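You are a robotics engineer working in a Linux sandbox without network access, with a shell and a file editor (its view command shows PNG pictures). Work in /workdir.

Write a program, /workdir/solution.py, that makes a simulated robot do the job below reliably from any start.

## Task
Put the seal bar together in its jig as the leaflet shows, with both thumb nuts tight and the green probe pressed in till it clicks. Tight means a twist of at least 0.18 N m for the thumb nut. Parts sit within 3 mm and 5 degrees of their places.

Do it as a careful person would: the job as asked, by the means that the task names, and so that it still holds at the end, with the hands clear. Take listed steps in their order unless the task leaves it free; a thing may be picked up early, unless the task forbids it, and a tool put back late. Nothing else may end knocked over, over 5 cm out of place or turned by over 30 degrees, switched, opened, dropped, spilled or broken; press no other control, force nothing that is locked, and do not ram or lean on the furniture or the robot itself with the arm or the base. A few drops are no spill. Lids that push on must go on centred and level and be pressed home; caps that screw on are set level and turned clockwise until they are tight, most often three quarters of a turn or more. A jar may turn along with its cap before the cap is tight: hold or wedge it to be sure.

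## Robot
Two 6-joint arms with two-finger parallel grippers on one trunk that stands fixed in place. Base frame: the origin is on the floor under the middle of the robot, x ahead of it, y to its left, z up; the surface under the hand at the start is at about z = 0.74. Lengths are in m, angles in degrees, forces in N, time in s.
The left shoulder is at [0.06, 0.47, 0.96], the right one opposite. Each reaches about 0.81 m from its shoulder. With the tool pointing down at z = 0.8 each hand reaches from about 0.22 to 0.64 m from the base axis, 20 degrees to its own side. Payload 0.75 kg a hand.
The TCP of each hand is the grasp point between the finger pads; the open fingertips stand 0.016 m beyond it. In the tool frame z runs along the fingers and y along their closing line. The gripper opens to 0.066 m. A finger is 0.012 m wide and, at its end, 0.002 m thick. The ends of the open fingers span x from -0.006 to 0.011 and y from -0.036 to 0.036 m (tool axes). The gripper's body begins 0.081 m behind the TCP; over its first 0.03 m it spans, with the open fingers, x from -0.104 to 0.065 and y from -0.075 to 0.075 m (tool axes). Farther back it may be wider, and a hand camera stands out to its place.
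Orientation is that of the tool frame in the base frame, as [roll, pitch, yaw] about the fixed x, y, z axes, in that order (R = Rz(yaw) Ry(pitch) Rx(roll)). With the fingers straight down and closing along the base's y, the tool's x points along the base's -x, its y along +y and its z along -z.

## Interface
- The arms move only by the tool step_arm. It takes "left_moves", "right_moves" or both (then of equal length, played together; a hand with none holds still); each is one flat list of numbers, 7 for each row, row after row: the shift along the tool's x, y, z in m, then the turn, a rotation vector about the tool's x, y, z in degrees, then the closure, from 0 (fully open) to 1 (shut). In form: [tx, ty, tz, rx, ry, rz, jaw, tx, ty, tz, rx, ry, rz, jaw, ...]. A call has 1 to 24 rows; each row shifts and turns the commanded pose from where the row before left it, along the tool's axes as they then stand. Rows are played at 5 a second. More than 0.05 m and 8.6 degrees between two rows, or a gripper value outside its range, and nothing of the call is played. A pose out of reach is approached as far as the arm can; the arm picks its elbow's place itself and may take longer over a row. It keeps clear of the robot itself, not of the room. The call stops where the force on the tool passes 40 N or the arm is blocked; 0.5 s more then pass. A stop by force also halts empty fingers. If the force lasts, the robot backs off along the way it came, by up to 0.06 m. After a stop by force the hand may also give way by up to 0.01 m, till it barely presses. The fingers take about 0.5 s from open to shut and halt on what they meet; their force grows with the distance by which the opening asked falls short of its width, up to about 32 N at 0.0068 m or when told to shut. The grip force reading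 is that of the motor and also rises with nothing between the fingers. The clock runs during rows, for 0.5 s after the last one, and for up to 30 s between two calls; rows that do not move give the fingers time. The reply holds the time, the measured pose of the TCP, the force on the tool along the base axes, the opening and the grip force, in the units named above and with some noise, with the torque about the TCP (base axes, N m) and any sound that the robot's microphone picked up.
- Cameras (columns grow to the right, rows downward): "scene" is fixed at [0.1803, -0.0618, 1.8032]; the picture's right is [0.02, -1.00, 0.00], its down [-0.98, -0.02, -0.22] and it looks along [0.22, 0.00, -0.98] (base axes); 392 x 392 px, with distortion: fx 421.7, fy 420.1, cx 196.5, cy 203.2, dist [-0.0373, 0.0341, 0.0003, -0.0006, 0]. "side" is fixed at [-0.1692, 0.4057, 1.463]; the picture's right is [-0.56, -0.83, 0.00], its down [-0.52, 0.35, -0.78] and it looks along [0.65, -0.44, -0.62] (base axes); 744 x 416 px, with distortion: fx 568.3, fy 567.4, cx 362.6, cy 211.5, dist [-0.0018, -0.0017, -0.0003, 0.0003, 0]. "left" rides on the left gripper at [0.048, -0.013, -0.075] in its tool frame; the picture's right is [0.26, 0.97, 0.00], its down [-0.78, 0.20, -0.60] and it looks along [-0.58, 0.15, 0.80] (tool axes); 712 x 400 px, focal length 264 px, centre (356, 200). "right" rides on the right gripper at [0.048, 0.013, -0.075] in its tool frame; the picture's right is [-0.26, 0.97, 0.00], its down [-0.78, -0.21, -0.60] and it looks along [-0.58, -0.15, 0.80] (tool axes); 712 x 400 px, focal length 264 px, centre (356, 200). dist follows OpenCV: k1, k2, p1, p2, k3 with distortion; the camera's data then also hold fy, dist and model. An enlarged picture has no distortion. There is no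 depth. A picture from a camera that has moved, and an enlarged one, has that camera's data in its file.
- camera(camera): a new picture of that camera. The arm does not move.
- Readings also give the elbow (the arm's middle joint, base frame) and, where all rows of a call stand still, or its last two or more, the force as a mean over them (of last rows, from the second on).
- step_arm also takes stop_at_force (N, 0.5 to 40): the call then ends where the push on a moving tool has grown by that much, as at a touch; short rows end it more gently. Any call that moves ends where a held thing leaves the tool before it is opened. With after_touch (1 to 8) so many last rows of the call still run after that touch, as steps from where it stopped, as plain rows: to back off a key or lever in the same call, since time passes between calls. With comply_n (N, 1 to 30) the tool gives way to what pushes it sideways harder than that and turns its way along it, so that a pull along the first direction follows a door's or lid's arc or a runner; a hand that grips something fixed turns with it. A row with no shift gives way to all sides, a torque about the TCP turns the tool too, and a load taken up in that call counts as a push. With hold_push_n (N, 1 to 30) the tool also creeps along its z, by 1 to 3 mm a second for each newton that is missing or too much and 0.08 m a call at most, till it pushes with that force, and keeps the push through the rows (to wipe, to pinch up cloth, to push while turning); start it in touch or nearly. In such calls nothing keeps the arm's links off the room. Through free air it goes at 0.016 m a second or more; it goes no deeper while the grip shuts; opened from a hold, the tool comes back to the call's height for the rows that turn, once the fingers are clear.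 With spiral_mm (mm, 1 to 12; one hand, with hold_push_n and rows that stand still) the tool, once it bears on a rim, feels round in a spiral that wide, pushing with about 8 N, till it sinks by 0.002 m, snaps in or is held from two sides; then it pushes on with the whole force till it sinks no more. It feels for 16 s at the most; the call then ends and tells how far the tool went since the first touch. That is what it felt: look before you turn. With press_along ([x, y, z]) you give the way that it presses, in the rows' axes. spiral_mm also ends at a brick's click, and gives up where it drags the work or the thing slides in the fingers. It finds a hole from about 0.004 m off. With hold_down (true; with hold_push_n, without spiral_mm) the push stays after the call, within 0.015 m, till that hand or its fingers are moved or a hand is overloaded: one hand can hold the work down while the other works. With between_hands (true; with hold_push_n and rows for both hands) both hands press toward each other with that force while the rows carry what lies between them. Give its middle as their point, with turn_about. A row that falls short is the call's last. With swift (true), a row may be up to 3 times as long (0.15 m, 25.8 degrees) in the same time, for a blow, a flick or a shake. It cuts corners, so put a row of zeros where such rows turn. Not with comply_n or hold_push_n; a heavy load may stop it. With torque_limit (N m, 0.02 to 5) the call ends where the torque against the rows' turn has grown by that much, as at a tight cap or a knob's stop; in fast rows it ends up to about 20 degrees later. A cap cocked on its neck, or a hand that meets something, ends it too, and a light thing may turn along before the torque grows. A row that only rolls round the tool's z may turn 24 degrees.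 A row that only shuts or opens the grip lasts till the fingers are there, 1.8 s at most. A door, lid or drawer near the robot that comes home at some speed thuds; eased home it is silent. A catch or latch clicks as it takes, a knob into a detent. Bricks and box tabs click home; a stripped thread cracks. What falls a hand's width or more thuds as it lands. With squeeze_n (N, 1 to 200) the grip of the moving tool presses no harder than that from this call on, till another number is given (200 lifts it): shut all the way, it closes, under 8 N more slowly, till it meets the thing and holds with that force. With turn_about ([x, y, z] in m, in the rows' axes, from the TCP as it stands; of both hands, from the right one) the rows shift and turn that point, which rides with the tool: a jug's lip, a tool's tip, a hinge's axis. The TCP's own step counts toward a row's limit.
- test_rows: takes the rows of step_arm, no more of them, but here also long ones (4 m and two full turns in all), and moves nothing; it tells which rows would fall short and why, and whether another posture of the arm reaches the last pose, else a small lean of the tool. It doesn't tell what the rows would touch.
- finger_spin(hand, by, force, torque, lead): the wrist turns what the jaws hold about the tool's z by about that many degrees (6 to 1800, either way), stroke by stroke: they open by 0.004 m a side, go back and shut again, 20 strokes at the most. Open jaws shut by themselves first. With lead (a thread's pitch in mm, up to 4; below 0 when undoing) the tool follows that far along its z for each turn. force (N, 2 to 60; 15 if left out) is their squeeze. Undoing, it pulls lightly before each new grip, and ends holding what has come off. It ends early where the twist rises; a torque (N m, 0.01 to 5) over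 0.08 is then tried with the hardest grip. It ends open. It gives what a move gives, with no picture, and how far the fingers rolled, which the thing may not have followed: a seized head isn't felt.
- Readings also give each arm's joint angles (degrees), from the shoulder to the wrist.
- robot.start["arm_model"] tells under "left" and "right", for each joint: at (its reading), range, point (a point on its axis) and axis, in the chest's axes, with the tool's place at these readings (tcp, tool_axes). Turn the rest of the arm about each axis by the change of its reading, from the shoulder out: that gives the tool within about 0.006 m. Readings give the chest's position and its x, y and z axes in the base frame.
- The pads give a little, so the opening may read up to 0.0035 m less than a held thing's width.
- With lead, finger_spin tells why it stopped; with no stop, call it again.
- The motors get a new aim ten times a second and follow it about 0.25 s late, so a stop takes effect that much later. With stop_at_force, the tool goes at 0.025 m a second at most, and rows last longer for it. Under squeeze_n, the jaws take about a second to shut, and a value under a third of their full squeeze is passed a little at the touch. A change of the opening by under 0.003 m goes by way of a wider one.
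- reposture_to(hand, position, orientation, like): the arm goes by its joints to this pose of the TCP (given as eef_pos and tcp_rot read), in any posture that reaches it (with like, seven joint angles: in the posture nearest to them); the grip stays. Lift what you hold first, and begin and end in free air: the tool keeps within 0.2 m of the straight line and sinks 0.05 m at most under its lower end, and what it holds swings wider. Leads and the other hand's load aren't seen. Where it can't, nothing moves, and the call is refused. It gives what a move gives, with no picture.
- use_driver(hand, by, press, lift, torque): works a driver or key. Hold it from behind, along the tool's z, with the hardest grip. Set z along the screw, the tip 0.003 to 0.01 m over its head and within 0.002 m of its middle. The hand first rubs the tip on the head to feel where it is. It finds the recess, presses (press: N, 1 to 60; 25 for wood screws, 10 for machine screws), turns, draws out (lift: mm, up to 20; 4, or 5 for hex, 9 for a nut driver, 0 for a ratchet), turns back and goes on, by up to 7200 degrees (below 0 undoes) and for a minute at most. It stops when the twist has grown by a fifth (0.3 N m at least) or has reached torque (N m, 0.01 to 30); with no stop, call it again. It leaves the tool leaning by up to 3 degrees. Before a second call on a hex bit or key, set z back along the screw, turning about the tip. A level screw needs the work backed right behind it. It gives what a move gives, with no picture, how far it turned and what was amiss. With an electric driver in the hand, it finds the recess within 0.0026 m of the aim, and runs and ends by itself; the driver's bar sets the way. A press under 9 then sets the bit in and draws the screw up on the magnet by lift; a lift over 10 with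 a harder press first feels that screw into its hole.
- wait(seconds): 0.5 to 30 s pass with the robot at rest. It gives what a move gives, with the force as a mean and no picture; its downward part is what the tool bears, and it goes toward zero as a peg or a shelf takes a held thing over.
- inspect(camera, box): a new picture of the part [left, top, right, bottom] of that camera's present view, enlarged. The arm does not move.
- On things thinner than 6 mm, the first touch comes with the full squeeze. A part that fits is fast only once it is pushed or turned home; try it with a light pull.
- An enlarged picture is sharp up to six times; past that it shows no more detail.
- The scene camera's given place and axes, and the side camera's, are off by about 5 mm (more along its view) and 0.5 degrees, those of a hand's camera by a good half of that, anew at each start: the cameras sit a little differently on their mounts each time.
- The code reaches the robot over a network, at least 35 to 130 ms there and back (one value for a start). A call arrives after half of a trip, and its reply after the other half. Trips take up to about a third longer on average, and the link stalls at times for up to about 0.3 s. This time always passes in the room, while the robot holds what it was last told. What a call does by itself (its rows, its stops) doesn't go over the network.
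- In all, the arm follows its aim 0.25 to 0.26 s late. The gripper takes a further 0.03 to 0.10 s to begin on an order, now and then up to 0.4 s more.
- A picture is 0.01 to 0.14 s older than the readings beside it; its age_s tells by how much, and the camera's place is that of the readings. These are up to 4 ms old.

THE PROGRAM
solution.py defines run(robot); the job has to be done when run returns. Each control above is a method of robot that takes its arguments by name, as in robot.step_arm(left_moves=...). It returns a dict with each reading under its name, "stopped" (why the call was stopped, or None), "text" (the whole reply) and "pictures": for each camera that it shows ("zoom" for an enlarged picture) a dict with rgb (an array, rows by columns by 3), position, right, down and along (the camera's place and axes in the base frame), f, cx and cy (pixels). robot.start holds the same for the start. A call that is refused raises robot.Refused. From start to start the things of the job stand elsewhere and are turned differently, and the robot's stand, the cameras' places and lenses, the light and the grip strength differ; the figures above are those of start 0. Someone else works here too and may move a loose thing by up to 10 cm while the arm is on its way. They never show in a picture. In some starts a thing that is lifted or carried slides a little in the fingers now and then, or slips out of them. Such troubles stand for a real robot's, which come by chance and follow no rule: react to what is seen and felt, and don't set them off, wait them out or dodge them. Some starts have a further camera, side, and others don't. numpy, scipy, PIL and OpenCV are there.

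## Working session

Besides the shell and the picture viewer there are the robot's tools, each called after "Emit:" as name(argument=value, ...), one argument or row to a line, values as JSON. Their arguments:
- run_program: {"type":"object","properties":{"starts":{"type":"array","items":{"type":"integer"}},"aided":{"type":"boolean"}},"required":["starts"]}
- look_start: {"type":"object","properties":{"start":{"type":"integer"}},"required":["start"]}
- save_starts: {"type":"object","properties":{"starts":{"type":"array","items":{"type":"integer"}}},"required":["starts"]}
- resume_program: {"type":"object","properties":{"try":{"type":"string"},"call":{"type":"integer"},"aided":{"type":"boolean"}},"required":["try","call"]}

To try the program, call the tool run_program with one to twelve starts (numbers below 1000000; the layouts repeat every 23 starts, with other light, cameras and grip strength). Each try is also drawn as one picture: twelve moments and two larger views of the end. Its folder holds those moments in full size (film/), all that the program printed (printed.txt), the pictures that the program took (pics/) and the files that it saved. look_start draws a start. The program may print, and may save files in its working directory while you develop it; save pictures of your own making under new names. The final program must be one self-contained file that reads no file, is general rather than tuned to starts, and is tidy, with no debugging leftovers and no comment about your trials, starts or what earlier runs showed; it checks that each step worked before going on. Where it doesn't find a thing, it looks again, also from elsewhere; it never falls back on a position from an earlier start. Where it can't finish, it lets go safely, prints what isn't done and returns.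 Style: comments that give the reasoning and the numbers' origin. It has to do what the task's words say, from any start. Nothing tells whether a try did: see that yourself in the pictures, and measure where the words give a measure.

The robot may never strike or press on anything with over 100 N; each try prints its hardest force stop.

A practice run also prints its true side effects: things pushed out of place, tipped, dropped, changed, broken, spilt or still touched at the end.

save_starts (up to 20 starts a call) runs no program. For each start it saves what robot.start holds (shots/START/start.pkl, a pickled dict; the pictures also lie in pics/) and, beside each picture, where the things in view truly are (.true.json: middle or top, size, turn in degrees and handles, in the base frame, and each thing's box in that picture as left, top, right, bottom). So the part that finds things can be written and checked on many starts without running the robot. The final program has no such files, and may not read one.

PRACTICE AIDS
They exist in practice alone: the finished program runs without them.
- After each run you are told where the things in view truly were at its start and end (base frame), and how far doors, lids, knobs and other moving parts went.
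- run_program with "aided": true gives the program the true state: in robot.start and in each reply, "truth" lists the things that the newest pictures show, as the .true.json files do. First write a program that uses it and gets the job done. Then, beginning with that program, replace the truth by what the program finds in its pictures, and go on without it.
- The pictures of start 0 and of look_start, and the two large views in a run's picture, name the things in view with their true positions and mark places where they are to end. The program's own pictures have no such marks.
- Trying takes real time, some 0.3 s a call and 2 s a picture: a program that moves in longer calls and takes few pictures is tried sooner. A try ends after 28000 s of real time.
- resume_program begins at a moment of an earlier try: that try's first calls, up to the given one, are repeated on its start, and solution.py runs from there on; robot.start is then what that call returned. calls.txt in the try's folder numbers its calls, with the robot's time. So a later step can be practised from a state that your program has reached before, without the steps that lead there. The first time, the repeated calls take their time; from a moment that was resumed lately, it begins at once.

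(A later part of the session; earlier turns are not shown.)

```bash
cd /workdir; cat src/g_plan.py src/f_eyes.py src/e_bench.py
```

```text
# ---------------------------------------------------------------- how to hold things

class Kind:
    """A kind of part.  It is pinched across its x, and seats are its places in the bar's frame."""

    def __init__(self, name, shape, width, rest, yaws, seats, above, turns, grips, costs, shallower=0, fall=0, proud=0):
        self.name, self.shape, self.width = name, shape, width * MM
        self.yaws = yaws                        # the ways it may point on the bench
        self.rest = frame(rest * MM * EZ)       # as it lies on the bench
        self.seats = [frame(np.array(seat[:3]) * MM, rot(EX, seat[3])) for seat in seats]
        self.above = above * MM                 # over its seat by this much, it touches nothing
        self.turns = frame(R=np.array(turns))   # those that leave it looking the same
        self.shallower = shallower * MM         # how much higher it may be pinched
        self.fall = fall * MM                   # from how high it may be let go
        self.proud = proud * MM                 # how high it stands till it is turned or pressed home
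        self.skin = skin(shape.solids, 6)
        self.middle = (self.skin.min(0) + self.skin.max(0)) / 2
        body = np.array([apply(grip, BODY) for grip in grips])
        apart = np.min([solid.distance(body).min(1) for solid in shape.solids], axis=0) > 4 * MM
        self.grips, self.costs = np.array(grips)[apart], np.array(costs)[apart]


def pinches(places, height, lowest, leans, rolls, off_centre):
    """Poses of the tool in a part's frame, and their costs.  The tool leans about the closing
    line and aims at (0, place, height); the lower corner of a fingertip gets down to lowest."""
    grips, costs = [], []
    for place, lean, roll in product(places, leans, rolls):
        R = rot(EX, lean) @ leaning(90, 0, roll)
        beyond = (height - lowest - 5 * abs(np.sin(rad(lean)))) / np.cos(rad(lean))
        grips.append(frame((np.array([0, place, height]) + R[:, 2] * (beyond - 16)) * MM, R))
        costs.append(off_centre * abs(place) + (lean / 25) ** 2)
    return grips, costs


def either_way_up(height, above, below):
    """Pinches from above, and those from below for a part so many mm high that has turned over."""
    return above[0] + [turned_over(height) @ grip for grip in below[0]], above[1] + below[1]


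BODY = skin(GRIPPER, 12)
LEANS, HALF_TURN = range(-56, 57, 4), [np.eye(3), rot(EZ, 180)]
# The fingers cannot follow a heater into its groove, so it rolls the last millimetres by itself.
HEATER = Kind("heater", make_heater(), 12.5, 7.3, range(0, 360, 3), [(x, -14.5, BAR_TOP, 0) for x in (GROOVE_X, -GROOVE_X)], 12,
              [rot(EY, a) for a in range(0, 360, 6)], *pinches(range(-30, 46, 10), 0, -4, LEANS, (0, 180), 0.15), shallower=1.5, fall=9)
CLAMP = Kind("clamp", make_slab(16, LIGHT), 54, 0, range(0, 180, 3), [(0, 0, BAR_TOP, 0)], STUD_TOP - BAR_TOP,
             HALF_TURN, *either_way_up(16, *[pinches(range(-48, 49, 6), 10, 2, LEANS, (0,), 0.4)] * 2), shallower=7, fall=10)
PLATE = Kind("plate", make_slab(10, BROWN), 54, 0, range(0, 180, 3), [(0, 0, CLAMP_TOP, 0)], STUD_TOP - CLAMP_TOP,
             HALF_TURN, *pinches(range(-48, 49, 6), 7, 1.5, LEANS, (0,), 0.2), shallower=2.5, fall=4)
NUT = Kind("nut", make_nut(), 27.3, 0, [0], [(0, y, PLATE_TOP, 0) for y in (STUD_Y, -STUD_Y)], STUD_TOP - PLATE_TOP,
           [rot(EZ, a) for a in range(0, 360, 10)],
           *either_way_up(19, pinches((0,), 13, 4, LEANS, (0,), 0), pinches((0,), 6, 1, LEANS, (0,), 0)), shallower=5, proud=6)
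# The probe lies down but goes in upright, so the tool leans toward its tip both times.
PROBE = Kind("probe", make_probe(), 18, 9, range(0, 360, 6), [(0, 0, PLATE_TOP + 19, 90)], 33,
             [rot(EY, a) for a in range(0, 360, 10)], *pinches((2,), 0, -6.5, LEANS, (0, 180), 0), shallower=5.7, proud=14)


def come_to_rest(kind, middle, R, up, ground):
    """A part turned by R whose middle is on a line of sight, lowered along it till it touches
    and tipped so that it gets lowest."""
    pitches = [0] if kind is NUT else range(-32, 33, 4)
    rolls = range(-56, 57, 8) if kind in (CLAMP, PLATE) else [0]
    turned = np.array([R @ rot(EX, pitch) @ rot(EY, roll) for pitch, roll in product(pitches, rolls)])
    heights = np.full(len(turned), TABLE + 0.13)
    for _ in range(30):
        poses = frame(middle + np.outer(heights - middle[2], up) - turned @ kind.middle, turned)
        heights -= np.clip(ground.clearance(poses, kind.skin[::1 + len(kind.skin) // 500], -2), 0, 6 * MM)
    return poses[heights.argmin()]


def ways_to_lie(kind, pose, up, ground):
    """The poses in which a fallen part may be if it shows at this one.  A nut may also stand
    on its head or its rim, or lean on rim and boss; a rod's two ends are easily confused."""
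    if kind is NUT:
        turns = [np.eye(3), rot(EX, 180)] + [rot(EZ, yaw) @ rot(EX, tilt) for tilt in (45, 90) for yaw in range(0, 360, 40)]
    else:
        turns = [turn @ pose[:3, :3] for turn in HALF_TURN[:1 if kind in (CLAMP, PLATE) else 2]]
    return [come_to_rest(kind, apply(pose, kind.middle), R, up, ground) for R in turns]


def hand_room(poses, opening, ground):
    """For poses of the hand: by how much it must be raised for the fingers to clear the
    ground, and a mark for the room that the whole hand then has (minus infinity: too little)."""
    points = skin(fingers(opening), 5)
    raised = np.maximum(0, 0.9 * MM - ground.clearance(poses, points, 1))
    poses = shifted(poses, np.outer(raised, EZ))
    mark = 4 * (ground.clearance(poses, points, 5) > 0) + np.clip(ground.clearance(poses, BODY, 12) / MM, -10, 16) / 3
    return raised, np.where(ground.clearance(poses, BODY, 5) > 3 * MM, mark, -np.inf)


def rate(arm, kind, grips, pose, ground, opening, give, heights=(0, 0.03), grace=0):
    """For each grip of a part at this pose: the mark of the best way to hold it so, and the
    tool's pose then.  The tool may stay higher by give, and must reach the two heights above it.
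    A grip never comes out quite as planned, so one already made gets some mm and degrees of grace."""
    tools = pose @ kind.turns @ grips[:, None]
    marks = np.full(tools.shape[:2], -np.inf)
    fit = (tools[..., 2, 2] < -0.2) & (abs(tools[..., 2, 1]) < 0.72)
    if fit.any():
        room = np.minimum(*(arm.room(arm.joints_for(shifted(tools[fit], up * EZ))) for up in heights)) + grace
        fit[fit], room = room > 0, room[room > 0]
    if fit.any():
        raised, mark = hand_room(tools[fit], opening, ground)
        # One finger lower than the other, or the hand held higher, makes the grip less sure.
        mark += 2.5 * np.sqrt(np.minimum(room, 14)) - 12 * abs(tools[fit][:, 2, 1]) - raised / MM
        marks[fit] = np.where(raised <= give + grace * MM, mark, -np.inf)
        tools[fit] = shifted(tools[fit], np.outer(raised, EZ))
    return marks.max(1), tools[np.arange(len(tools)), marks.argmax(1)]


def rate_place(arm, kind, grips, target, ground, grace=0):
    return rate(arm, kind, grips, target, ground, kind.width + 5 * MM, max(kind.fall, kind.proud),
                (kind.fall, kind.above + 5 * MM), grace)


class Move:
    """One arm taking a part from the tool pose pick, with the fingers so far open, to a target."""

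    def __init__(self, mark, arm, pick, opening, target):
        self.mark, self.arm, self.pick, self.opening, self.target = mark, arm, pick, opening, target


def plan_move(arms, kind, pose, target, ground, whim=0):
    """The best move of a part to the target in one grip, or None.  The marks are shaken
    by whim, so that a grip that has failed is not chosen over and over."""
    moves, rng = [], np.random.default_rng(whim)
    for arm in arms:
        there = rate_place(arm, kind, kind.grips, target, ground)[0] - kind.costs
        good = np.argsort(-there)[:min(120, np.isfinite(there).sum())]
        for spare, cost in ((12, 0), (6, 5)) if len(good) else ():
            opening = min(WIDEST, kind.width + spare * MM)
            here, picks = rate(arm, kind, kind.grips[good], pose, ground, opening, kind.shallower)
            marks = here + there[good] - cost + whim * rng.uniform(-1, 1, len(good))
            if np.isfinite(marks.max()):
                moves.append(Move(marks.max(), arm, picks[marks.argmax()], opening, target))
    return max(moves, key=lambda move: move.mark, default=None)


def can_take(arms, kind, pose, ground):
    opening = min(WIDEST, kind.width + 6 * MM)
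    return any(np.isfinite(rate(arm, kind, kind.grips, pose, ground, opening, kind.shallower)[0].max()) for arm in arms)


def spots(kind, pose, free, ground, seat):
    """Poses on free parts of the bench; first the roomy ones in front of the bar, where both arms
    reach.  One grip turns a part by a quarter at the most, so one that is upside down is stood on edge."""
    room = cv2.distanceTransform((free & (ground.heights < TABLE + MM)).astype(np.uint8), cv2.DIST_L2, 5) * MM
    rest, yaws = kind.rest, [yaw for yaw in kind.yaws if yaw % 30 == 0]
    if kind in (CLAMP, NUT) and pose[2, 2] < -0.5:
        rest, yaws = frame(kind.skin[:, 1].max() * EZ, rot(EX, 90)), range(0, 360, 30)
    found = []
    for (x, y), yaw in product(GRID[::30, ::30][room[::30, ::30] > 0.02], yaws):
        T = frame((x, y, TABLE), rot(EZ, yaw)) @ rest
        margin = room[cells(apply(T, kind.skin))].min()
        if margin > 8 * MM:
            away = np.hypot(x - min(0.4, seat[0, 3] - 0.12), y - 0.5 * seat[1, 3])
            found.append((away + 10 * max(0, 22 * MM - margin), T))
    return [T for _, T in sorted(found, key=lambda spot: spot[0])]


def plan_detour(arms, kind, pose, seat, ground, free, whim):
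    """A move to a place on the bench from which some arm can bring the part to its seat."""
    found = []
    for spot in spots(kind, pose, free, ground, seat)[:250] if can_take(arms, kind, pose, ground) else ():
        first = plan_move(arms, kind, pose, spot, ground, whim)
        second = first and plan_move(arms, kind, spot, seat, ground)
        if second:
            found.append((first.mark + second.mark, first))
            if len(found) == 6:
                break
    return max(found, key=lambda f: f[0])[1] if found else None


def plan_stroke(arms, seat, ground):
    """The arm and the tool's poses for the longest clockwise stroke round a nut on this seat.
    Few studs can be reached from straight above, so the leaning hand swings round the stud."""
    turns, strokes = frame(seat[:3, 3], spin(EZ, rad(np.arange(360, -360, -4)))), []
    for arm, grip, cost in ((arm, *pair) for arm in arms for pair in zip(*pinches((0,), 15, 6, LEANS, (0,), 0))):
        tools = turns @ grip
        fit = np.minimum(*(arm.room(arm.joints_for(shifted(tools, up * EZ))) for up in (0, 0.02))) > 2
        fit[fit] = ground.clearance(tools[fit], BODY, 12) > 8 * MM
        ends = np.flatnonzero(np.diff(np.r_[0, fit, 0])).reshape(-1, 2)
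        strokes += [(min(last - first, 46) - cost, arm, tools[first:last][:46]) for first, last in ends if last - first > 6]
    if not strokes:
        raise Trouble("no hand can turn it")
    return max(strokes, key=lambda stroke: stroke[0])[1:]


def plan_press(arms, point, ground):
    """The arm and the most upright pose that put the lower corner of the shut fingertips on a point."""
    leaned = [rot(EX, lean) @ leaning(90, 0) for lean in LEANS]
    leaned = np.array([frame(R=R) @ frame(np.array([np.clip(40 * R[2, 0], -4, 4), 0, -16]) * MM) for R in leaned])
    tools = (frame(point, spin(EZ, rad(np.arange(0, 360, 10)))) @ leaned[:, None]).reshape(-1, 4, 4)
    marks = np.clip(ground.clearance(tools, BODY, 12) / MM, 0, 40) / 8 - 40 * tools[:, 2, 2]
    presses = []
    for arm in arms:
        # To press hard, the soft arm must aim some 40 mm below what it touches.
        room = np.minimum(*(arm.room(arm.joints_for(shifted(tools, up * EZ))) for up in (-0.04, 0.03)))
        presses += [(mark, arm, tool) for mark, tool in zip((marks + np.minimum(room, 10))[room > 0], tools[room > 0])]
    if not presses:
        raise Trouble("no hand can press it")
    return max(presses, key=lambda press: press[0])[1:]


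# ---------------------------------------------------------------- the cameras

class Eyes:
    """The scene camera and the hands' cameras, all tied to the bar."""

    def __init__(self, robot, arms):
        self.robot, self.arms, self.start = robot, arms, robot.start["pictures"]
        self.scene_pose = camera_pose(self.start["scene"])
        self.tint, self.rng = {}, np.random.default_rng(0)

    def pose(self, camera):
        arm = self.arms.get(camera)
        return arm.pose @ arm.mount if arm else self.scene_pose

    def shot(self, camera, box=None):
        """A new picture of the whole view or of a part; enlarging takes out the distortion."""
        rows, columns = self.start[camera]["rgb"].shape[:2]
        box = [0, 0, columns, rows] if box is None else [float(b) for b in box]
        picture = self.robot.inspect(camera=camera, box=box)["pictures"]["zoom"]
        if camera not in self.tint:
            self.tint[camera] = bench_tint(picture["rgb"])
        if camera in self.arms:
            self.arms[camera].track(picture)
        screens = [s for arm in self.arms.values() for s in arm.solids(whole=arm.name != camera)]
        return Shot(picture, self.pose(camera), self.tint[camera], screens)

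    def close_up(self, camera, points, margin=10 * MM):
        """A picture enlarged, up to six times, to the points and a margin round them."""
        view = self.start[camera]
        size = np.array(view["rgb"].shape[1::-1])
        local = apply(inv(self.pose(camera)), points)
        local = local[local[:, 2] > 0.02]
        if len(local) == 0:
            return self.shot(camera)
        uv = view["f"] * local[:, :2] / local[:, 2:] + [view["cx"], view["cy"]]
        border = view["f"] * margin / local[:, 2].mean()
        low, high = np.clip(uv.min(0) - border, 0, size), np.clip(uv.max(0) + border, 0, size)
        half = size * max(1 / 6, ((high - low) / size).max()) / 2
        middle = np.clip((low + high) / 2, half, size - half)
        return self.shot(camera, np.r_[middle - half, middle + half])

    def overview(self):
        """The scene camera's view in four quarters."""
        size = np.array(self.start["scene"]["rgb"].shape[1::-1])
        return [self.shot("scene", np.r_[corner, corner + 0.52 * size])
                for corner in 0.48 * size * np.array([[0, 0], [0, 1], [1, 0], [1, 1]])]

    def find_bar(self):
        """The bar's pose; the scene camera's is corrected to agree with it."""
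        for guess in candidates(BAR, frame(), self.overview(), range(0, 360, 4), 2):
            shot = self.close_up("scene", apply(guess, BAR.patches[:, :3]))
            bar = locate(BAR, guess, [shot], spread((5, 5, 0.01), (0.01, 0.01, 3))).pose
            fit = locate(BAR, bar, [shot], spread(5, 0.5), self.scene_pose[:3, 3])
            if fit.share > 0.45:
                self.scene_pose = bar @ inv(fit.pose) @ self.scene_pose
                return bar
        raise Trouble("the seal bar is not in view")

    def right_way_up(self, pose):
        """The pose of the lying clamp, turned over if its grooves say so.  They make the lightness
        across its face waver by a fifth; over its smooth back it wavers by a fiftieth at the most."""
        over = turned_over(CLAMP_TOP - BAR_TOP)
        pose, across = pose if pose[2, 2] > 0 else pose @ over, span(-24, 24, 25)
        face = apply(pose, np.dstack(np.broadcast_arrays(across, span(-70, 70, 29)[:, None], CLAMP_TOP - BAR_TOP)) * MM)
        shot = self.close_up("scene", face.reshape(-1, 3))
        light = cv2.remap(shot.rgb.mean(2), shot.pixels(face)[0].astype(np.float32), None, cv2.INTER_LINEAR)
        profile = np.log(np.median(light, 0) + 1)
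        return pose @ over if (profile - np.polyval(np.polyfit(across, profile, 2), across)).std() > 0.07 else pose

    def find_fingertips(self, arm):
        """Measure how the hand's camera sits against the fingers.  The known opening gives the scale."""
        arm.grip(0.04, 4)
        tips = fingertips(arm.gap)
        shot = self.close_up(arm.name, apply(arm.pose, tips.edges[:, :3]), 6 * MM)
        shot.pose, shot.screens = arm.mount, []
        fit = max((match_edges(tips, frame((x * MM, y * MM, 0)), frame(), [shot], spread(3, 0.1), np.zeros(3), [],
                               (3, 2, 1.5, 1, 0.7, 0.5, 0.3)) for x in (-4, 0, 4) for y in (-4, 0, 4)),
                  key=lambda fit: fit.found)
        if fit.share > 0.8:
            arm.mount = inv(fit.pose) @ arm.mount
        arm.grip(WIDEST)
        return fit.share > 0.8

    def sight(self, arm, stack, bar, load=(), detail=None, guide=None):
        """Let the hand's camera tell from the bar where the hand truly is.  Returns its pictures,
        tied to the bar and last to the guide, a piece of it: one of the whole and one of the
        detail; none if it can't make the bar out."""
        shots = [self.close_up(arm.name, apply(bar, BAR.patches[:, :3]), 4 * arm.pose_doubt()[:3].max() + 5 * MM)]
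        shots += [] if detail is None else [self.close_up(arm.name, detail, 20 * MM)]
        hand = arm.pose
        fit = locate(stack, bar, shots, 1.3 * arm.pose_doubt(), hand[:3, 3], load)
        if fit.share < 0.45 or fit.found < 80:
            return []
        for shot in shots:
            shot.pose = bar @ inv(fit.pose) @ shot.pose
        arm.learn(bar @ inv(fit.pose) @ hand, fit.cov)
        if guide:
            fit = match_edges(guide, bar, bar, shots[-1:], spread(0.6, 0.01), bar[:3, 3],
                              stack.solids_at(bar) + load, (1.5, 1, 0.7, 0.5))
            shots[-1].pose = bar @ inv(fit.pose) @ shots[-1].pose
        return shots

    def lookout(self, arm, shape, pose, stack, bar, ground):
        """The pose from which a hand's camera sees the bar well and adds most to what the scene
        camera sees of a part over it, keeping well clear of the other arm."""
        other = [s for a in self.arms.values() if a is not arm for s in a.solids()]
        solids, load, prior = stack.solids_at(bar), shape.solids_at(pose), np.diag(spread(1.5, 1.5) ** -2)
        known = prior + 0.3 * View(self.start["scene"], self.scene_pose, other).information(shape, pose, solids)
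        to_bar = apply(bar, [0, 0, 0.02]) - pose[:3, 3]
        point = pose[:3, 3] + 0.4 * to_bar * (norm(to_bar) < 0.15)
        azimuth = heading(point - shoulder(arm.side))
        poses = np.array([arm.looking_at(point, azimuth + aside, tilt, roll, distance) for aside, tilt, roll, distance
                          in product(range(-75, 76, 15), (15, 30, 45), (-40, 0, 40), (0.25, 0.3, 0.35))])
        poses = poses[arm.room(arm.joints_for(poses)) > 5]
        poses = poses[ground.clearance(poses, skin(fingers(WIDEST) + GRIPPER, 15), 25) > 30 * MM]
        if len(poses) == 0:
            raise Trouble("there is no room to look from")
        lever = np.r_[1, 1, 1, [np.ptp(shape.edges[:, :3], axis=0).max() / 3] * 3]

        def doubt(T):
            view = View(self.start[arm.name], T @ arm.mount, other + [s.at(T) for s in fingers(WIDEST)])
            cov = inv(known + view.information(shape, pose, solids)) + inv(prior + view.information(stack, bar, load))
            return np.diag(cov) @ lever ** 2 * (0.2 + norm(view.pose[:3, 3] - point))
        return min(self.rng.permutation(poses)[:90], key=doubt)


# ---------------------------------------------------------------- the bench

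# The plan of the bench, in cells of 1 mm: rows along x, columns along y.
CORNER = np.array([0.1, -0.7])
GRID = np.dstack(np.mgrid[:820, :1400]) * MM + CORNER


def cells(points):
    """Row and column of the plan under each point."""
    index = np.clip(np.rint((points[..., :2] - CORNER) / MM), 0, np.array(GRID.shape[:2]) - 1)
    return tuple(np.moveaxis(index.astype(int), -1, 0))


def disc(radius):
    return cv2.getStructuringElement(cv2.MORPH_ELLIPSE, (2 * radius + 1, 2 * radius + 1))


def wider_than(mask, radius):
    """The parts of a mask into which a disc of that radius fits."""
    core = cv2.distanceTransform(mask.astype(np.uint8), cv2.DIST_L2, 5) > radius
    return cv2.distanceTransform((~core).astype(np.uint8), cv2.DIST_L2, 5) <= radius + 1


def plan_view(shots, height):
    """The colours that the pictures show, laid on a level plane so high above the bench."""
    points = np.dstack([GRID[::2, ::2], np.full(GRID[::2, ::2].shape[:2], TABLE + height)])
    plan = np.full(points.shape[:2], UNSEEN, np.uint8)
    for shot in shots:
        plan = np.where(plan == UNSEEN, shot.plan(points), plan)
    return plan.repeat(2, 0).repeat(2, 1)


def candidates(shape, rest, shots, yaws, count=4):
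    """The poses on the bench, the likeliest first, at which the shape's patches lie on their
    colours.  rest is its pose over the point of the bench top that it stands on."""
    points, colour = apply(rest, shape.patches[:, :3]), shape.patches[:, 3].astype(int)
    own = np.flatnonzero(colour != BLUE)
    plan = plan_view(shots, points[own, 2].mean())
    suits = np.stack([cv2.blur(SUITS[c][plan], (3, 3)) for c in range(len(SUITS))])
    # Only where its innermost patch fits, on things much smaller than the leaflet.
    key = own[norm(points[own, :2], axis=1).argmin()]
    likely = (suits[colour[key]] > 0.7) & ~wider_than(plan != BLUE, 75)
    where = GRID[::3, ::3][likely[::3, ::3]]
    if len(where) == 0:
        return []
    scores = np.array([suits[(colour, *cells(where[:, None] + ((points - points[key]) @ rot(EZ, yaw).T)[:, :2]))]
                       .mean(1) for yaw in yaws])
    found = []
    while len(found) < count and scores.max() > 0.62:
        turn, k = np.unravel_index(scores.argmax(), scores.shape)
        R = rot(EZ, yaws[turn])
        found.append(frame(np.r_[where[k] - (R @ points[key])[:2], TABLE], R) @ rest)
        scores[:, norm(where - where[k], axis=1) < 20 * MM] = 0
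    return found


class Relief:
    """How high things stand on the bench, for keeping the hand and its load clear of them."""

    def __init__(self, heights):
        self.heights, self.grown = heights, {}

    def plus(self, solids):
        heights = self.heights.copy()
        for solid in solids:
            (top, left), (bottom, right) = np.transpose(cells(np.array([solid.corners.min(0), solid.corners.max(0)])))
            area = np.s_[top:bottom + 1, left:right + 1]
            roofs = solid.planes[solid.planes[:, 2] > 0.02]
            z = (-(GRID[area] @ roofs[:, :2].T + roofs[:, 3]) / roofs[:, 2]).min(-1)
            inside = solid.distance(np.dstack([GRID[area], z])) < 0.5 * MM
            heights[area] = np.where(inside, np.maximum(z, heights[area]), heights[area])
        return Relief(heights)

    def clearance(self, poses, points, radius):
        """For each pose, how high its lowest point is over whatever lies within radius mm of it.
        A negative radius lets it slip past rims."""
        if radius not in self.grown:
            self.grown[radius] = (cv2.dilate if radius > 0 else cv2.erode)(self.heights, disc(abs(radius)))
        lowest = []
        for batch in np.array_split(poses.reshape(-1, 4, 4), 1 + poses.size // 1600):
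            placed = points @ batch[:, :3, :3].swapaxes(1, 2) + batch[:, None, :3, 3]
            lowest.append((placed[..., 2] - self.grown[radius][cells(placed)]).min(1))
        return np.concatenate(lowest).reshape(poses.shape[:-2])


def relief(shots, bar, known):
    """The relief of all but the known solids, and the free part of the bench.  What is not
    blue stands on the bench, and its width tells its height: the plate's thin rest is 10 mm
    high, the leaflet and the bin behind the bar are walls, and anything between gets 48 mm."""
    plan, eye = plan_view(shots, 0), shots[0].pose[:3, 3]
    explained = np.zeros_like(plan)
    for solid in known:
        rays = solid.corners - eye
        shadow = np.vstack([eye + rays * (TABLE - eye[2]) / rays[:, 2:], solid.corners])
        cv2.fillConvexPoly(explained, cv2.convexHull(np.transpose(cells(shadow)[::-1]).astype(np.int32)), 1)
    other = np.isin(plan, (BRASS, BROWN, GREEN, LIGHT)) & (GRID[..., 0] > 0.21) & (cv2.dilate(explained, disc(4)) == 0)
    heights = np.full(plan.shape, TABLE, np.float32)
    heights[wider_than(other, 3.2)] = TABLE + 11 * MM
    heights[wider_than(other, 11.5)] = TABLE + 48 * MM
    heights[wider_than(other & (GRID[..., 0] > bar[0, 3]), 35)] = TABLE + 0.27
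    # The floor is blue too, so only what lies near the bar counts as free bench.
    near = (abs(GRID - bar[:2, 3]) < (0.21, 0.42)).all(-1)
    free = near & ~wider_than((plan != BLUE) & (cv2.dilate(explained, disc(4)) == 0), 3.2)
    return Relief(heights).plus([DECK]), free
```

```bash
cd /workdir; cat src/a_geo.py src/b_vision.py src/c_shapes.py
```

```text
from copy import copy
from functools import cached_property, partial
from itertools import product

import numpy as np
import cv2
from scipy.spatial import ConvexHull
from scipy.spatial.transform import Rotation

MM = 1e-3
TABLE = 0.74                                    # height of the bench top
EX, EY, EZ = np.eye(3)
rad, deg, norm, inv, span = np.radians, np.degrees, np.linalg.norm, np.linalg.inv, np.linspace


# ---------------------------------------------------------------- geometry

def unit(v):
    v = np.asarray(v, float)
    return v / norm(v, axis=-1, keepdims=True)


def rot(axis, angle):
    """Rotation matrix about a unit axis; the angle in degrees."""
    x, y, z = axis
    k = np.array([[0, -z, y], [z, 0, -x], [-y, x, 0]])
    return np.eye(3) + np.sin(rad(angle)) * k + (1 - np.cos(rad(angle))) * k @ k


def frame(p=(0, 0, 0), R=np.eye(3)):
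    """A pose as a 4 x 4 matrix, or a stack of them."""
    T = np.zeros(np.broadcast_shapes(np.shape(p)[:-1], np.shape(R)[:-2]) + (4, 4))
    T[..., :3, :3], T[..., :3, 3], T[..., 3, 3] = R, p, 1
    return T


def apply(T, points):
    return np.asarray(points, float) @ T[:3, :3].T + T[:3, 3]


def shifted(T, d):
    return frame(T[..., :3, 3] + d, T[..., :3, :3])


def twist(x, pivot):
    """The motion that turns by the rotation vector x[3:] about pivot, then shifts by x[:3]."""
    R = Rotation.from_rotvec(x[3:]).as_matrix()
    return frame(pivot - R @ pivot + x[:3], R)


def offset(A, B):
    """Shift and rotation vector, in base axes, that lead from pose A to pose B."""
    return np.r_[B[:3, 3] - A[:3, 3], Rotation.from_matrix(B[:3, :3] @ A[:3, :3].T).as_rotvec()]


def between(A, B, t):
    return twist(offset(A, B) * t, A[:3, 3]) @ A


def turned_over(height):
    """What turns a thing so many mm high upside down in its place."""
    return frame(height * MM * EZ, rot(EX, 180))


def heading(v):
    return deg(np.arctan2(v[1], v[0]))


def wrap(angle, period=360):
    return (angle + period / 2) % period - period / 2


class Solid:
    """A convex body, given by its corners and kept as half-spaces."""

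    def __init__(self, corners, planes=None):
        self.corners = np.asarray(corners, float)
        if planes is None:
            planes = np.unique(ConvexHull(self.corners).equations.round(7), axis=0)
        self.planes = planes

    def at(self, T):
        return Solid(apply(T, self.corners), self.planes @ inv(T))

    def distance(self, points):
        """Distance of points from the body, negative inside; too small beside an edge."""
        return (points @ self.planes[:, :3].T + self.planes[:, 3]).max(-1)

    def hides(self, eye, points, margin=-0.2 * MM):
        """Which points the body, grown by margin, hides from the eye."""
        start = self.planes[:, :3] @ eye + self.planes[:, 3] - margin
        rate = (points - eye) @ self.planes[:, :3].T
        t = -start / np.where(abs(rate) < 1e-12, 1e-12, rate)
        enter = np.where(rate < 0, t, 0).max(1)
        leave = np.where(rate >= 0, t, 1).min(1)
        return np.maximum(enter, 0) < np.minimum(leave, 1)


def box(x, y, z):
    """A box between the given limits, in mm."""
    return Solid(np.array([[a, b, c] for a in x for b in y for c in z]) * MM)


def skin(solids, step):
    """Points about step mm apart on the surfaces of solids."""
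    points = []
    for solid in solids:
        for a, b, c in solid.corners[ConvexHull(solid.corners).simplices]:
            n = int(max(norm(b - a), norm(c - a), norm(c - b)) / (0.7 * step * MM)) + 1
            i, j = np.triu_indices(n + 1)
            points.append(a + np.outer(n - j, b - a) / n + np.outer(i, c - a) / n)
    points = np.vstack([s.corners for s in solids] + points)
    _, first = np.unique(np.rint(points / (0.7 * step * MM)), axis=0, return_index=True)
    return np.vstack([s.corners for s in solids] + [points[first]])


def ring(axis, n):
    """n unit vectors round an axis."""
    u = unit(np.cross(axis, EX if abs(axis[0]) < 0.9 else EY))
    a = (np.arange(n) + 0.5) * 2 * np.pi / n
    return np.outer(np.cos(a), u) + np.outer(np.sin(a), np.cross(axis, u))


# ---------------------------------------------------------------- seeing

BLUE, BRASS, BROWN, GREEN, LIGHT, DARK, UNSEEN, ANY = range(8)
# How well a pixel's colour (column) suits the one expected (row).  Steel takes any colour
# but the bench's, and a dark pixel may be a shadow or the robot.
SUITS = np.eye(8, dtype=np.float32)
SUITS[:, UNSEEN], SUITS[:DARK, DARK], SUITS[ANY, BRASS:UNSEEN] = 0.6, 0.3, 1


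class Shape:
    """What a rigid thing looks like: edges to measure it by, patches of colour to find
    it by, and convex bodies that hide things and must not be hit.  Built in mm."""

    def __init__(self):
        # An edge point: place, tangent, direction into its face, that face's normal, colour.
        self.edges = np.zeros((0, 13))
        self.patches = np.zeros((0, 4))         # place, colour
        self.tubes = []                         # their outline depends on the view
        self.solids = []

    def _add_edges(self, points, tangent, inward, normal, colour):
        columns = np.broadcast_arrays(points * MM, tangent, inward, normal)
        self.edges = np.vstack([self.edges, np.c_[np.hstack(columns), [colour] * len(points)]])

    def line(self, a, b, inward, normal, colour, step=3):
        a, b = np.array(a, float), np.array(b, float)
        n = max(3, int(norm(b - a) / step))
        self._add_edges(np.linspace(a, b, n + 2)[1:-1], unit(b - a), inward, normal, colour)

    def block(self, x, y, z, colour, faces="xyz"):
        """A box with the rims of its faces across the named axes."""
        limits = (x, y, z)
        self.solids.append(box(*limits))
        for i in map("xyz".index, faces):
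            for side in (0, 1):
                for j in {0, 1, 2} - {i}:
                    for end in (0, 1):
                        a = np.zeros(3)
                        a[i], a[j] = limits[i][side], limits[j][end]
                        along = np.eye(3)[3 - i - j]
                        self.line(a + along * limits[3 - i - j][0], a + along * limits[3 - i - j][1],
                                  np.eye(3)[j] * (1 - 2 * end), np.eye(3)[i] * (2 * side - 1), colour)

    def circle(self, centre, normal, radius, colour, hole=False):
        out = ring(normal, int(np.clip(5 * radius, 16, 48)))
        self._add_edges(centre + radius * out, np.cross(normal, out), out if hole else -out,
                        normal, colour)

    def tube(self, a, b, radius, colour, ends=(True, True)):
        """A cylinder, with the rims of those ends that have a sharp one."""
        a, b = np.array(a, float), np.array(b, float)
        axis = unit(b - a)
        self.tubes.append((a * MM, b * MM, radius * MM, colour))
        self.solids.append(Solid(np.vstack([e + radius * ring(axis, 12) for e in (a, b)]) * MM))
        out = ring(axis, int(np.clip(5 * radius, 16, 48)))
        for centre, normal, sharp in zip((a, b), (-axis, axis), ends):
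            if sharp:
                self.circle(centre, normal, radius, colour)
                self._add_edges(centre + radius * out, np.cross(axis, out), -normal, out, colour)

    def patch(self, xs, ys, zs, colour):
        grid = np.stack(np.meshgrid(xs, ys, zs), -1).reshape(-1, 3) * MM
        self.patches = np.vstack([self.patches, np.c_[grid, [colour] * len(grid)]])

    def plus(self, other, T):
        """This shape together with another that stands at T in its frame."""
        both, R = Shape(), T[:3, :3]
        e, p = other.edges, other.patches
        both.edges = np.vstack([self.edges, np.c_[apply(T, e[:, :3]), e[:, 3:6] @ R.T,
                                                  e[:, 6:9] @ R.T, e[:, 9:12] @ R.T, e[:, 12]]])
        both.patches = np.vstack([self.patches, np.c_[apply(T, p[:, :3]), p[:, 3]]])
        both.tubes = self.tubes + [(apply(T, a), apply(T, b), r, c) for a, b, r, c in other.tubes]
        both.solids = self.solids + other.solids_at(T)
        return both

    def around(self, point, radius):
        """Just the edges that are near the vertical through a point."""
        near = Shape()
        near.edges = self.edges[norm(self.edges[:, :2] - point[:2], axis=1) < radius]
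        near.tubes = [tube for tube in self.tubes if norm(tube[0][:2] - point[:2]) < radius]
        return near

    def solids_at(self, T):
        return [s.at(T) for s in self.solids]

    def outline(self, eye):
        """The edge points that face the eye: place, tangent, inward direction, colour."""
        e = self.edges
        e = e[(unit(eye - e[:, :3]) * e[:, 9:12]).sum(1) > 0.12]
        found = [e[:, [0, 1, 2, 3, 4, 5, 6, 7, 8, 12]]]
        for a, b, radius, colour in self.tubes:
            axis = unit(b - a)
            across = eye - a - axis * ((eye - a) @ axis)
            sine = radius / norm(across)
            if sine < 0.9:
                n = int(np.clip(norm(b - a) / MM, 6, 40))
                for side in (-1, 1):
                    out = sine * unit(across) + side * np.sqrt(1 - sine ** 2) * np.cross(axis, unit(across))
                    points = np.linspace(a, b, n + 2)[1:-1] + radius * out
                    found.append(np.c_[points, np.tile(np.r_[axis, -out, colour], (n, 1))])
        return np.vstack(found)


def tints(rgb):
    """Logarithmic lightness, red against blue, and green against both: light of another
    strength or cast only adds a constant to each."""
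    r, g, b = np.moveaxis(np.log(cv2.GaussianBlur(rgb, (0, 0), 0.7) + 8), 2, 0)
    return np.stack([(r + g + b) / 3, r - b, g - (r + b) / 2], -1)


def bench_tint(rgb):
    t = tints(rgb.astype(np.float32)).reshape(-1, 3)
    return np.median(t[(t[:, 1] < -0.25) & (t[:, 0] > np.log(50))], axis=0)


def camera_pose(picture):
    axes = np.array([picture["right"], picture["down"], picture["along"]]).T
    return frame(picture["position"], Rotation.from_matrix(axes).as_matrix())


class View:
    """The geometry of a picture without distortion.  Screens are the solids of the robot
    that may be in the way."""

    def __init__(self, picture, pose, screens):
        self.f = picture["f"]
        self.centre = np.array([picture["cx"], picture["cy"]]) - 0.5
        self.size = np.array(picture["rgb"].shape[1::-1])
        self.pose = pose
        self.screens = [solid.at(inv(pose)) for solid in screens]

    def pixels(self, points):
        """Where points show, and how far ahead of the camera they are."""
        c = apply(inv(self.pose), points)
        return self.centre + self.f * c[..., :2] / np.maximum(c[..., 2:], 1e-3), c[..., 2]

    def covers(self, uv, border=4):
        return ((uv > border) & (uv < self.size - 1 - border)).all(-1)

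    def sees(self, points, solids):
        uv, depth = self.pixels(points)
        seen = self.covers(uv) & (depth > 0.02)
        for solid in solids:
            seen[seen] = ~solid.hides(self.pose[:3, 3], points[seen])
        local = apply(inv(self.pose), points)
        for solid in self.screens:
            seen[seen] = ~solid.hides(np.zeros(3), local[seen], 0.7 * MM)
        return seen

    def motion(self, points, centre):
        """Where points show, and how those pixels move with a twist about the centre."""
        uv, depth = self.pixels(points)
        pull = np.dstack([np.tile(np.eye(2), (len(uv), 1, 1)), (self.centre - uv) / self.f])
        pull = (self.f / depth)[:, None, None] * pull @ self.pose[:3, :3].T
        return uv, np.dstack([pull, np.cross((points - centre)[:, None], pull)])

    def outline(self, shape, T, solids):
        """The shape's edge points in view, their normals in the picture and the colours inside."""
        e = shape.outline(apply(inv(T), self.pose[:3, 3]))
        e = e[self.sees(apply(T, e[:, :3]), solids + shape.solids_at(T))]
        points = apply(T, e[:, :3])
        uv, _ = self.pixels(points)
        tangent, inward = (self.pixels(apply(T, e[:, :3] + 1e-4 * e[:, k:k + 3]))[0] - uv for k in (3, 6))
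        normal = unit(tangent[:, ::-1] * [1, -1] + 1e-12)
        return points, normal * np.where((normal * inward).sum(1) < 0, -1, 1)[:, None], e[:, 9].astype(int)

    def information(self, shape, T, solids):
        """What the visible edges would tell of a shape's pose if each were measured to 1 mm."""
        points, normal, _ = self.outline(shape, T, solids)
        J = (normal[..., None] * self.motion(points, T[:3, 3])[1]).sum(1) * self.pixels(points)[1][:, None] / self.f
        return J.T @ J / MM ** 2


class Shot(View):
    """A view with its picture."""

    def __init__(self, picture, pose, tint, screens=()):
        super().__init__(picture, pose, screens)
        self.rgb = picture["rgb"].astype(np.float32)
        # Against the bench's blue, grey things are 0.5 redder, brass and the plate 1.3;
        # brass is 0.25 greener than the plate, and the probe 0.5.
        light, red, green = np.moveaxis(tints(self.rgb) - tint, 2, 0)
        self.colours = np.where(light > -0.1, LIGHT, DARK).astype(np.uint8)
        self.colours[(red < 0.22) & (light > -0.7)] = BLUE
        self.colours[red > 0.85] = BROWN
        self.colours[(red > 0.8) & (green > 0.11)] = BRASS
        self.colours[(red < 0.7) & (green > 0.28)] = GREEN

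    def plan(self, points):
        """The colour behind each of many points, with the robot blanked out."""
        v, u = np.mgrid[2:self.size[1]:4, 2:self.size[0]:4]
        rays = np.c_[(np.c_[u.ravel(), v.ravel()] - self.centre) / self.f, np.ones(u.size)]
        hidden = np.zeros(u.size, np.uint8)
        for solid in self.screens:
            hidden |= solid.hides(np.zeros(3), 2 * rays, MM)
        hidden = cv2.resize(cv2.dilate(hidden.reshape(u.shape), None), self.colours.shape[::-1])
        uv, depth = self.pixels(points)
        uv[depth < 0.02] = -1
        return cv2.remap(np.where(hidden, UNSEEN, self.colours).astype(np.uint8), uv.astype(np.float32), None,
                         cv2.INTER_NEAREST, borderValue=UNSEEN)

    def news(self, earlier):
        """This shot with all that already showed in an earlier one painted over in the bench's
        blue.  The grain is about one grey level, and soft shadows are up to twenty."""
        shot = copy(self)
        shot.colours = np.where(abs(cv2.GaussianBlur(self.rgb - earlier, (0, 0), 1)).max(2) > 22, self.colours, BLUE)
        return shot

    def colour_at(self, uv):
        u, v = np.moveaxis(np.clip(np.rint(uv), 0, self.size - 1).astype(int), -1, 0)
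        return self.colours[v, u]

    @cached_property
    def evidence(self):
        """Pictures of how well each pixel suits each colour, and then of how near it is to an
        edge whose normal has each of 12 directions.  Beyond the border all is undecided."""
        smooth = cv2.GaussianBlur(self.rgb, (0, 0), 1.2)
        du, dv = (cv2.Sobel(smooth, -1, *order, scale=0.25) for order in ((1, 0), (0, 1)))
        doubled = ((du + 1j * dv) ** 2).sum(2)
        slope = 10 * np.sqrt(doubled)
        edges = cv2.Canny(slope.real.astype(np.int16), slope.imag.astype(np.int16), 60, 110, L2gradient=True) > 0
        angle = np.angle(slope, deg=True)
        layers = [cv2.GaussianBlur(row[self.colours], (0, 0), 2) for row in SUITS]
        for direction in range(0, 180, 15):
            elsewhere = ~(edges & (abs(wrap(angle - direction, 180)) < 20))
            layers.append(1 / (1 + cv2.distanceTransform(elsewhere.astype(np.uint8), cv2.DIST_L2, 3) ** 1.5 / 6))
        return np.pad(np.array(layers)[:, 1:-1, 1:-1], ((0, 0), (1, 1), (1, 1)), constant_values=0.4)

    def edge_offsets(self, uv, normal, colour, reach):
        """How far along normal (which points into the face) the best edge lies from each
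        pixel, and whether there is one with the face's colour on its inner side."""
        steps = np.arange(-reach - 2, reach + 3)
        path = uv[:, None] + steps[:, None] * normal[:, None]
        along = normal[:, None, ::-1] * [1.5, -1.5]
        profile = sum(cv2.remap(self.rgb, (path + k * along).astype(np.float32), None, cv2.INTER_LINEAR,
                                borderMode=cv2.BORDER_REPLICATE) for k in (-1, 0, 1)) / 3
        slope = norm(profile[:, 2:] - profile[:, :-2], axis=2)
        before, mid, after = slope[:, :-2], slope[:, 1:-1], slope[:, 2:]
        inner = self.colour_at(path[:, 2:-2] + 2.5 * normal[:, None])
        fits = (inner == colour[:, None]) | (colour[:, None] == ANY)
        peak = (mid > before) & (mid >= after) & (mid > 9) & fits
        score = peak * np.sqrt(mid) * np.exp(-0.5 * (steps[2:-2] / (0.6 * reach)) ** 2)
        i, k = np.arange(len(uv)), score.argmax(1)
        bend = np.minimum(before[i, k] - 2 * mid[i, k] + after[i, k], -1e-6)
        return steps[2:-2][k] + 0.5 * (before[i, k] - after[i, k]) / bend, peak[i, k]


def spread(shift, turn):
    """Standard deviations of a pose from mm and degrees, each one number or three."""
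    return np.r_[np.ones(3) * shift * MM, rad(np.ones(3) * turn)]


def search(shape, T, shots, sigma, pivot, solids, rng):
    """The pose near T at which the shape's edges and colours agree best with the pictures,
    by differential evolution: a local fit would lock on to the nearest of many parallel edges."""
    views = []
    for shot in shots:
        points, normal, colour = shot.outline(shape, T, solids)
        patches = np.c_[apply(T, shape.patches[:, :3]), shape.patches[:, 3]]
        patches = patches[shot.sees(patches[:, :3], solids + shape.solids_at(T))]
        direction = np.rint(deg(np.arctan2(normal[:, 1], normal[:, 0])) / 15) % 12
        marks = np.vstack([rng.permutation(np.c_[points, len(SUITS) + direction])[:120], rng.permutation(patches)[:60]])
        uv, J = shot.motion(marks[:, :3], pivot)
        views.append((shot, marks[:, 3].astype(int), (uv + 0.5).T.astype(np.float32), (J * sigma).transpose(1, 2, 0)))

    def score(x):
        total = -0.5 * (x ** 2).sum(1)
        for shot, layer, uv, J in views:
            u, v = (np.clip(uv[k] + x @ J[k], 0, shot.size[k] - 1).astype(int) for k in (0, 1))
            total += 0.8 * shot.evidence[layer, v, u].sum(1)
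        return total

    x = 1.3 * rng.standard_normal((3000, 6))
    x = x[np.argsort(-score(x))[:120]]
    scores = score(x)
    for _ in range(70):
        a, b = rng.integers(len(x), size=(2, len(x)))
        leaders = x[rng.choice(np.argsort(-scores)[:25], len(x))]
        trial = x + rng.uniform(0.2, 0.9, (len(x), 1)) * (leaders - x + x[a] - x[b])
        new = score(trial)
        x[new > scores], scores = trial[new > scores], np.maximum(new, scores)
    return twist(x[scores.argmax()] * sigma, pivot) @ T


class Fit:
    """A measured pose; share is the part of the expected edge points that were found."""

    def __init__(self, pose, found, share, cov):
        self.pose, self.found, self.share, self.cov = pose, found, share, cov


def match_edges(shape, T, prior, shots, sigma, pivot, solids, reaches):
    """Least squares on the distances between the shape's edges and the pictures', which
    are sought again within each of the reaches (mm).  The prior pose holds what the
    edges leave open."""
    for reach in reaches:
        x = offset(frame(pivot), T @ inv(prior) @ frame(pivot))
        centre = pivot + x[:3]
        rows, expected = [], 0
        for shot in shots:
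            points, normal, colour = shot.outline(shape, T, solids)
            if len(points):
                uv, J = shot.motion(points, centre)
                scale = MM * shot.f / shot.pixels(points)[1]
                pixels = int(np.clip(round(reach * np.median(scale)), 2, 30))
                miss, ok = shot.edge_offsets(uv, normal, colour, pixels)
                noise = np.hypot(0.3, 0.1 * scale)
                rows.append(np.c_[(normal[..., None] * J).sum(1), miss, noise, np.maximum(noise, pixels / 4)][ok])
                expected += len(points)
        if not rows:
            return Fit(prior, 0, 0, np.diag(sigma ** 2))
        rows = np.vstack(rows)
        J, (miss, noise, width), step = rows[:, :6], rows[:, 6:].T, np.zeros(6)
        for narrowing in (3, 2, 1, 1):
            # Neighbouring points share their errors, so four count as one.
            weight = 0.25 / noise ** 2 / (1 + ((miss - J @ step) / (narrowing * width)) ** 2) ** 2
            information = J.T @ (J * weight[:, None]) + np.diag(sigma ** -2)
            step = np.linalg.solve(information, J.T @ (weight * miss) - x / sigma ** 2)
        T = twist(step, centre) @ T
    found = int((abs(miss - J @ step) < 2 * noise).sum())
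    return Fit(T, found, found / expected, np.linalg.inv(information))


def locate(shape, T, shots, sigma, pivot=None, solids=()):
    """Measure a shape that is expected at T, give or take sigma about the pivot."""
    pivot, solids, rng = T[:3, 3] if pivot is None else pivot, list(solids), np.random.default_rng(0)
    fits = []
    while len(fits) < 2 or len(fits) < 5 and max(fit.share for fit in fits) < 0.7:
        start = search(shape, T, shots, sigma, pivot, solids, rng) if fits else T
        fits.append(match_edges(shape, start, T, shots, sigma, pivot, solids, (2, 1.5, 1, 0.7, 0.5, 0.5)))
    return max(fits, key=lambda fit: fit.found)

# ---------------------------------------------------------------- the things
# Sizes in mm, measured in enlarged pictures.

BAR_TOP, CLAMP_TOP, PLATE_TOP, STUD_TOP, STUD_Y, GROOVE_X = 28, 44, 54, 67, 52, 16


def make_bar():
    """The bar in its jig.  Origin: on the bench under the middle hole; the black block is at -y."""
    s, top = Shape(), BAR_TOP
    s.block((-27, 27), (-85, 85), (8, top), BRASS)
    s.block((-29, 29), (-113, -85), (8, top), DARK)
    # The grooves interrupt the rim at which the brass meets the block.
    across_groove = (abs(s.edges[:, 1] + 85 * MM) < 1e-6) & (abs(abs(s.edges[:, 0]) - GROOVE_X * MM) < 9.5 * MM)
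    s.edges = s.edges[~across_groove]
    s.circle((0, 0, top), EZ, 2.9, BRASS, hole=True)
    for side in (-1, 1):
        x = side * GROOVE_X
        for wall in (-1, 1):
            s.line((x + wall * 6.5, -85, top), (x + wall * 6.5, 77, top), wall * EX, EZ, BRASS, 6)
            s.line((x + wall * 9.05, -106, top), (x + wall * 9.05, -86, top), wall * EX, EZ, ANY)
        s.line((x - 6, 77.2, top), (x + 6, 77.2, top), EY, EZ, BRASS, 2)
        s.line((x - 8, -106.8, top), (x + 8, -106.8, top), -EY, EZ, ANY, 2)
        s.tube((0, side * STUD_Y, top), (0, side * STUD_Y, PLATE_TOP), 2.95, ANY, (False, False))
        s.tube((0, side * STUD_Y, PLATE_TOP), (0, side * STUD_Y, STUD_TOP - 2), 2.85, ANY, (False, False))
        s.solids += [box((side * 28, side * 38), (y - 11, y + 11), (8, 18)) for y in (-62, 62)]
    s.block((-42, 42), (-128.2, 100.1), (0, 6.7), LIGHT, "z")
    s.solids += [box((-20, 20), (-124, 96), (8, 18)), box((-12, 12), (-152, 124), (0, 5))]
    s.patch(span(-24, 24, 5), span(-82, 82, 20), top, BRASS)
    s.patch(span(-26, 26, 6), span(-110, -88, 4), top, DARK)
    s.patch((-39, 39), span(-124, 96, 20), 8, LIGHT)
    s.patch(span(-38, 38, 8), (-126, 98), 8, LIGHT)
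    s.patch((-48, 48), span(-124, 96, 20), 0, BLUE)
    s.patch((-38, -28, -18, 18, 28, 38), (-134, 106), 0, BLUE)
    return s


def make_heater():
    """Along y, about its middle; the ceramic end is at -y."""
    s = Shape()
    s.tube((0, -71, 0), (0, 90, 0), 6.25, ANY, (False, True))
    s.tube((0, -90, 0), (0, -71.3, 0), 8.5, LIGHT)
    s.patch((-4, 0, 4), span(-64, 86, 12), 3, ANY)
    s.patch((-6, 0, 6), span(-86, -72, 4), 5, LIGHT)
    s.patch((-13, 13), span(-90, -74, 5), 0, BLUE)
    s.patch((-11, 11), span(80, 92, 5), 0, BLUE)
    s.patch(span(-9, 9, 5), (-99, 99), 0, BLUE)
    return s


def make_slab(thickness, colour):
    """The clamp or the plate: along y, about the middle of its underside."""
    s = Shape()
    s.block((-27, 27), (-80, 80), (0.7, thickness), BROWN if colour == BROWN else ANY)
    for y in (-STUD_Y, 0, STUD_Y):
        s.circle((0, y, thickness), EZ, 3.55, colour, hole=True)
        s.circle((0, y, 0), -EZ, 3.55, colour, hole=True)
    s.patch((-23, -10, 10, 23), span(-76, 76, 12), thickness, colour)
    s.patch((-35, 35), span(-76, 76, 12), thickness / 2, BLUE)
    s.patch(span(-22, 22, 8), (-76, 76), thickness, colour)
    s.patch(span(-24, 24, 8), (-88, 88), thickness / 2, BLUE)
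    return s


def make_nut():
    """Upright, about the middle of its underside."""
    s = Shape()
    s.tube((0, 0, 6.4), (0, 0, 19), 13.8, ANY)
    s.tube((0, 0, 0), (0, 0, 6.4), 7.4, ANY, (True, False))
    s.circle((0, 0, 19), EZ, 3.45, ANY, hole=True)
    for x, y, _ in ring(EZ, 12):
        s.patch(11 * x, 11 * y, 19, ANY)
        s.patch(6 * x, 6 * y, 19, ANY)
        s.patch(21 * x, 21 * y, 12, BLUE)
    return s


def make_probe():
    """Along y, about the middle of its handle; the tip is at -y."""
    s = Shape()
    s.tube((0, -13, 0), (0, 11, 0), 9, GREEN, (True, False))
    s.tube((0, 11, 0), (0, 14, 0), 6.5, GREEN, (False, True))
    s.tube((0, -19, 0), (0, -13, 0), 8, ANY, (True, False))
    s.tube((0, -50, 0), (0, -19, 0), 2.5, ANY, (False, False))
    s.tube((0, -52, 0), (0, -50, 0), 1.3, ANY, (True, False))
    s.patch((-6, 0, 6), span(-11, 11, 6), 5, GREEN)
    s.patch((-3, 3), -17, 5, ANY)
    s.patch(0, span(-49, -23, 10), 2, ANY)
    s.patch((-14, 14), span(-14, 14, 4), 0, BLUE)
    s.patch((-7, 7), span(-48, -28, 3), 0, BLUE)
    s.patch((-6, 0, 6), 20, 0, BLUE)
    return s


def make_rack():
    """The heaters' rack, about the middle of its foot."""
    s = Shape()
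    s.block((-50.4, 50.4), (-73, 73), (0, 3), LIGHT, "z")
    s.solids += [box((-45, 45), (y - 5.5, y + 5.5), (3, 23)) for y in (-55, 55)]
    s.patch((-46, -10, 0, 10, 46), span(-66, 66, 8), 3, ANY)
    s.patch((-58, 58), span(-66, 66, 10), 0, BLUE)
    s.patch((-46, -9, 0, 9, 46), (-81, 81), 0, BLUE)
    return s


def make_stand():
    """The probe's stand, a block between two flat ears, about the middle of its foot."""
    s = Shape()
    s.block((-18, 18), (-18, 18), (0.5, 40), ANY)
    s.block((-12, 12), (-40, 40), (0, 3.5), ANY, "z")
    s.circle((0, 0, 40), EZ, 3.3, ANY, hole=True)
    s.solids.append(box((-6, 6), (-36, 36), (3, 6)))
    s.patch(span(-14, 14, 4), span(-14, 14, 4), 40, LIGHT)
    s.patch((-8, 8), (-36, -24, 24, 36), 3.5, ANY)
    s.patch((-8, 8), (-50, 50), 0, BLUE)
    s.patch((-22, 22), (-42, 42), 0, BLUE)
    s.patch((-38, 38), (-10, 0, 10), 20, BLUE)
    return s


def fingertips(gap):
    """The edges of the last 20 mm of the fingers, which the hand's camera sees against the bench."""
    s = Shape()
    for side in (-1, 1):
        y = side * (gap / MM / 2 - 0.43)
        s.line((-4.9, y, 16), (4.9, y, 16), -EZ, -side * EY, DARK, 0.7)
        s.line((-4.9, y, 16), (-11.65, y + side * 1.8, -4), EX, -side * EY, DARK, 1)
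        s.line((4.9, y + side * 2.05, 16), (8.85, y + side * 10.9, -4), -side * EY, EX, DARK, 1)
    return s


def fingers(gap):
    """The two fingers as wedges, in the tool's frame."""
    blade = [(-5, 16, 2), (5, 16, 2), (-12, -4, 8), (-22, -56, 27), (17, -38, 26), (-18, -80, 27), (15, -80, 27)]
    knuckle = [(17, -38, 25), (26, -50, 27), (27, -60, 27), (15, -66, 27), (-19, -66, 27), (-30, -58, 27),
               (-30, -42, 25), (-18, -36, 22)]
    return [Solid([np.array([x, side * (gap / MM / 2 + y), z]) * MM for x, z, thick in part for y in (0, thick)])
            for side in (-1, 1) for part in (blade, knuckle)]


# The rest of the hand: rail, motor, the camera in use and the spare one opposite; and the arm.
GRIPPER = [box((-24, 20), (-76, 76), (-108, -80)), box((-34, 26), (-30, 30), (-215, -100)),
           box((46, 63), (-24, 24), (-96, -78)),
           Solid([np.array([x, y, z]) * MM for y in (-25, 25) for x, z in
                  ((-107, -95), (-116, -118), (-70, -138), (-30, -140), (-30, -115), (-62, -110))])]
LOWER_ARM, UPPER_ARM = box((-40, 40), (-48, 48), (-330, 20)), box((-100, 40), (-55, 55), (-330, 45))
BAR, RACK, STAND = make_bar(), make_rack(), make_stand()
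DECK = box((0, 184), (-600, 600), (700, 841))   # the robot's own, in the base frame
```

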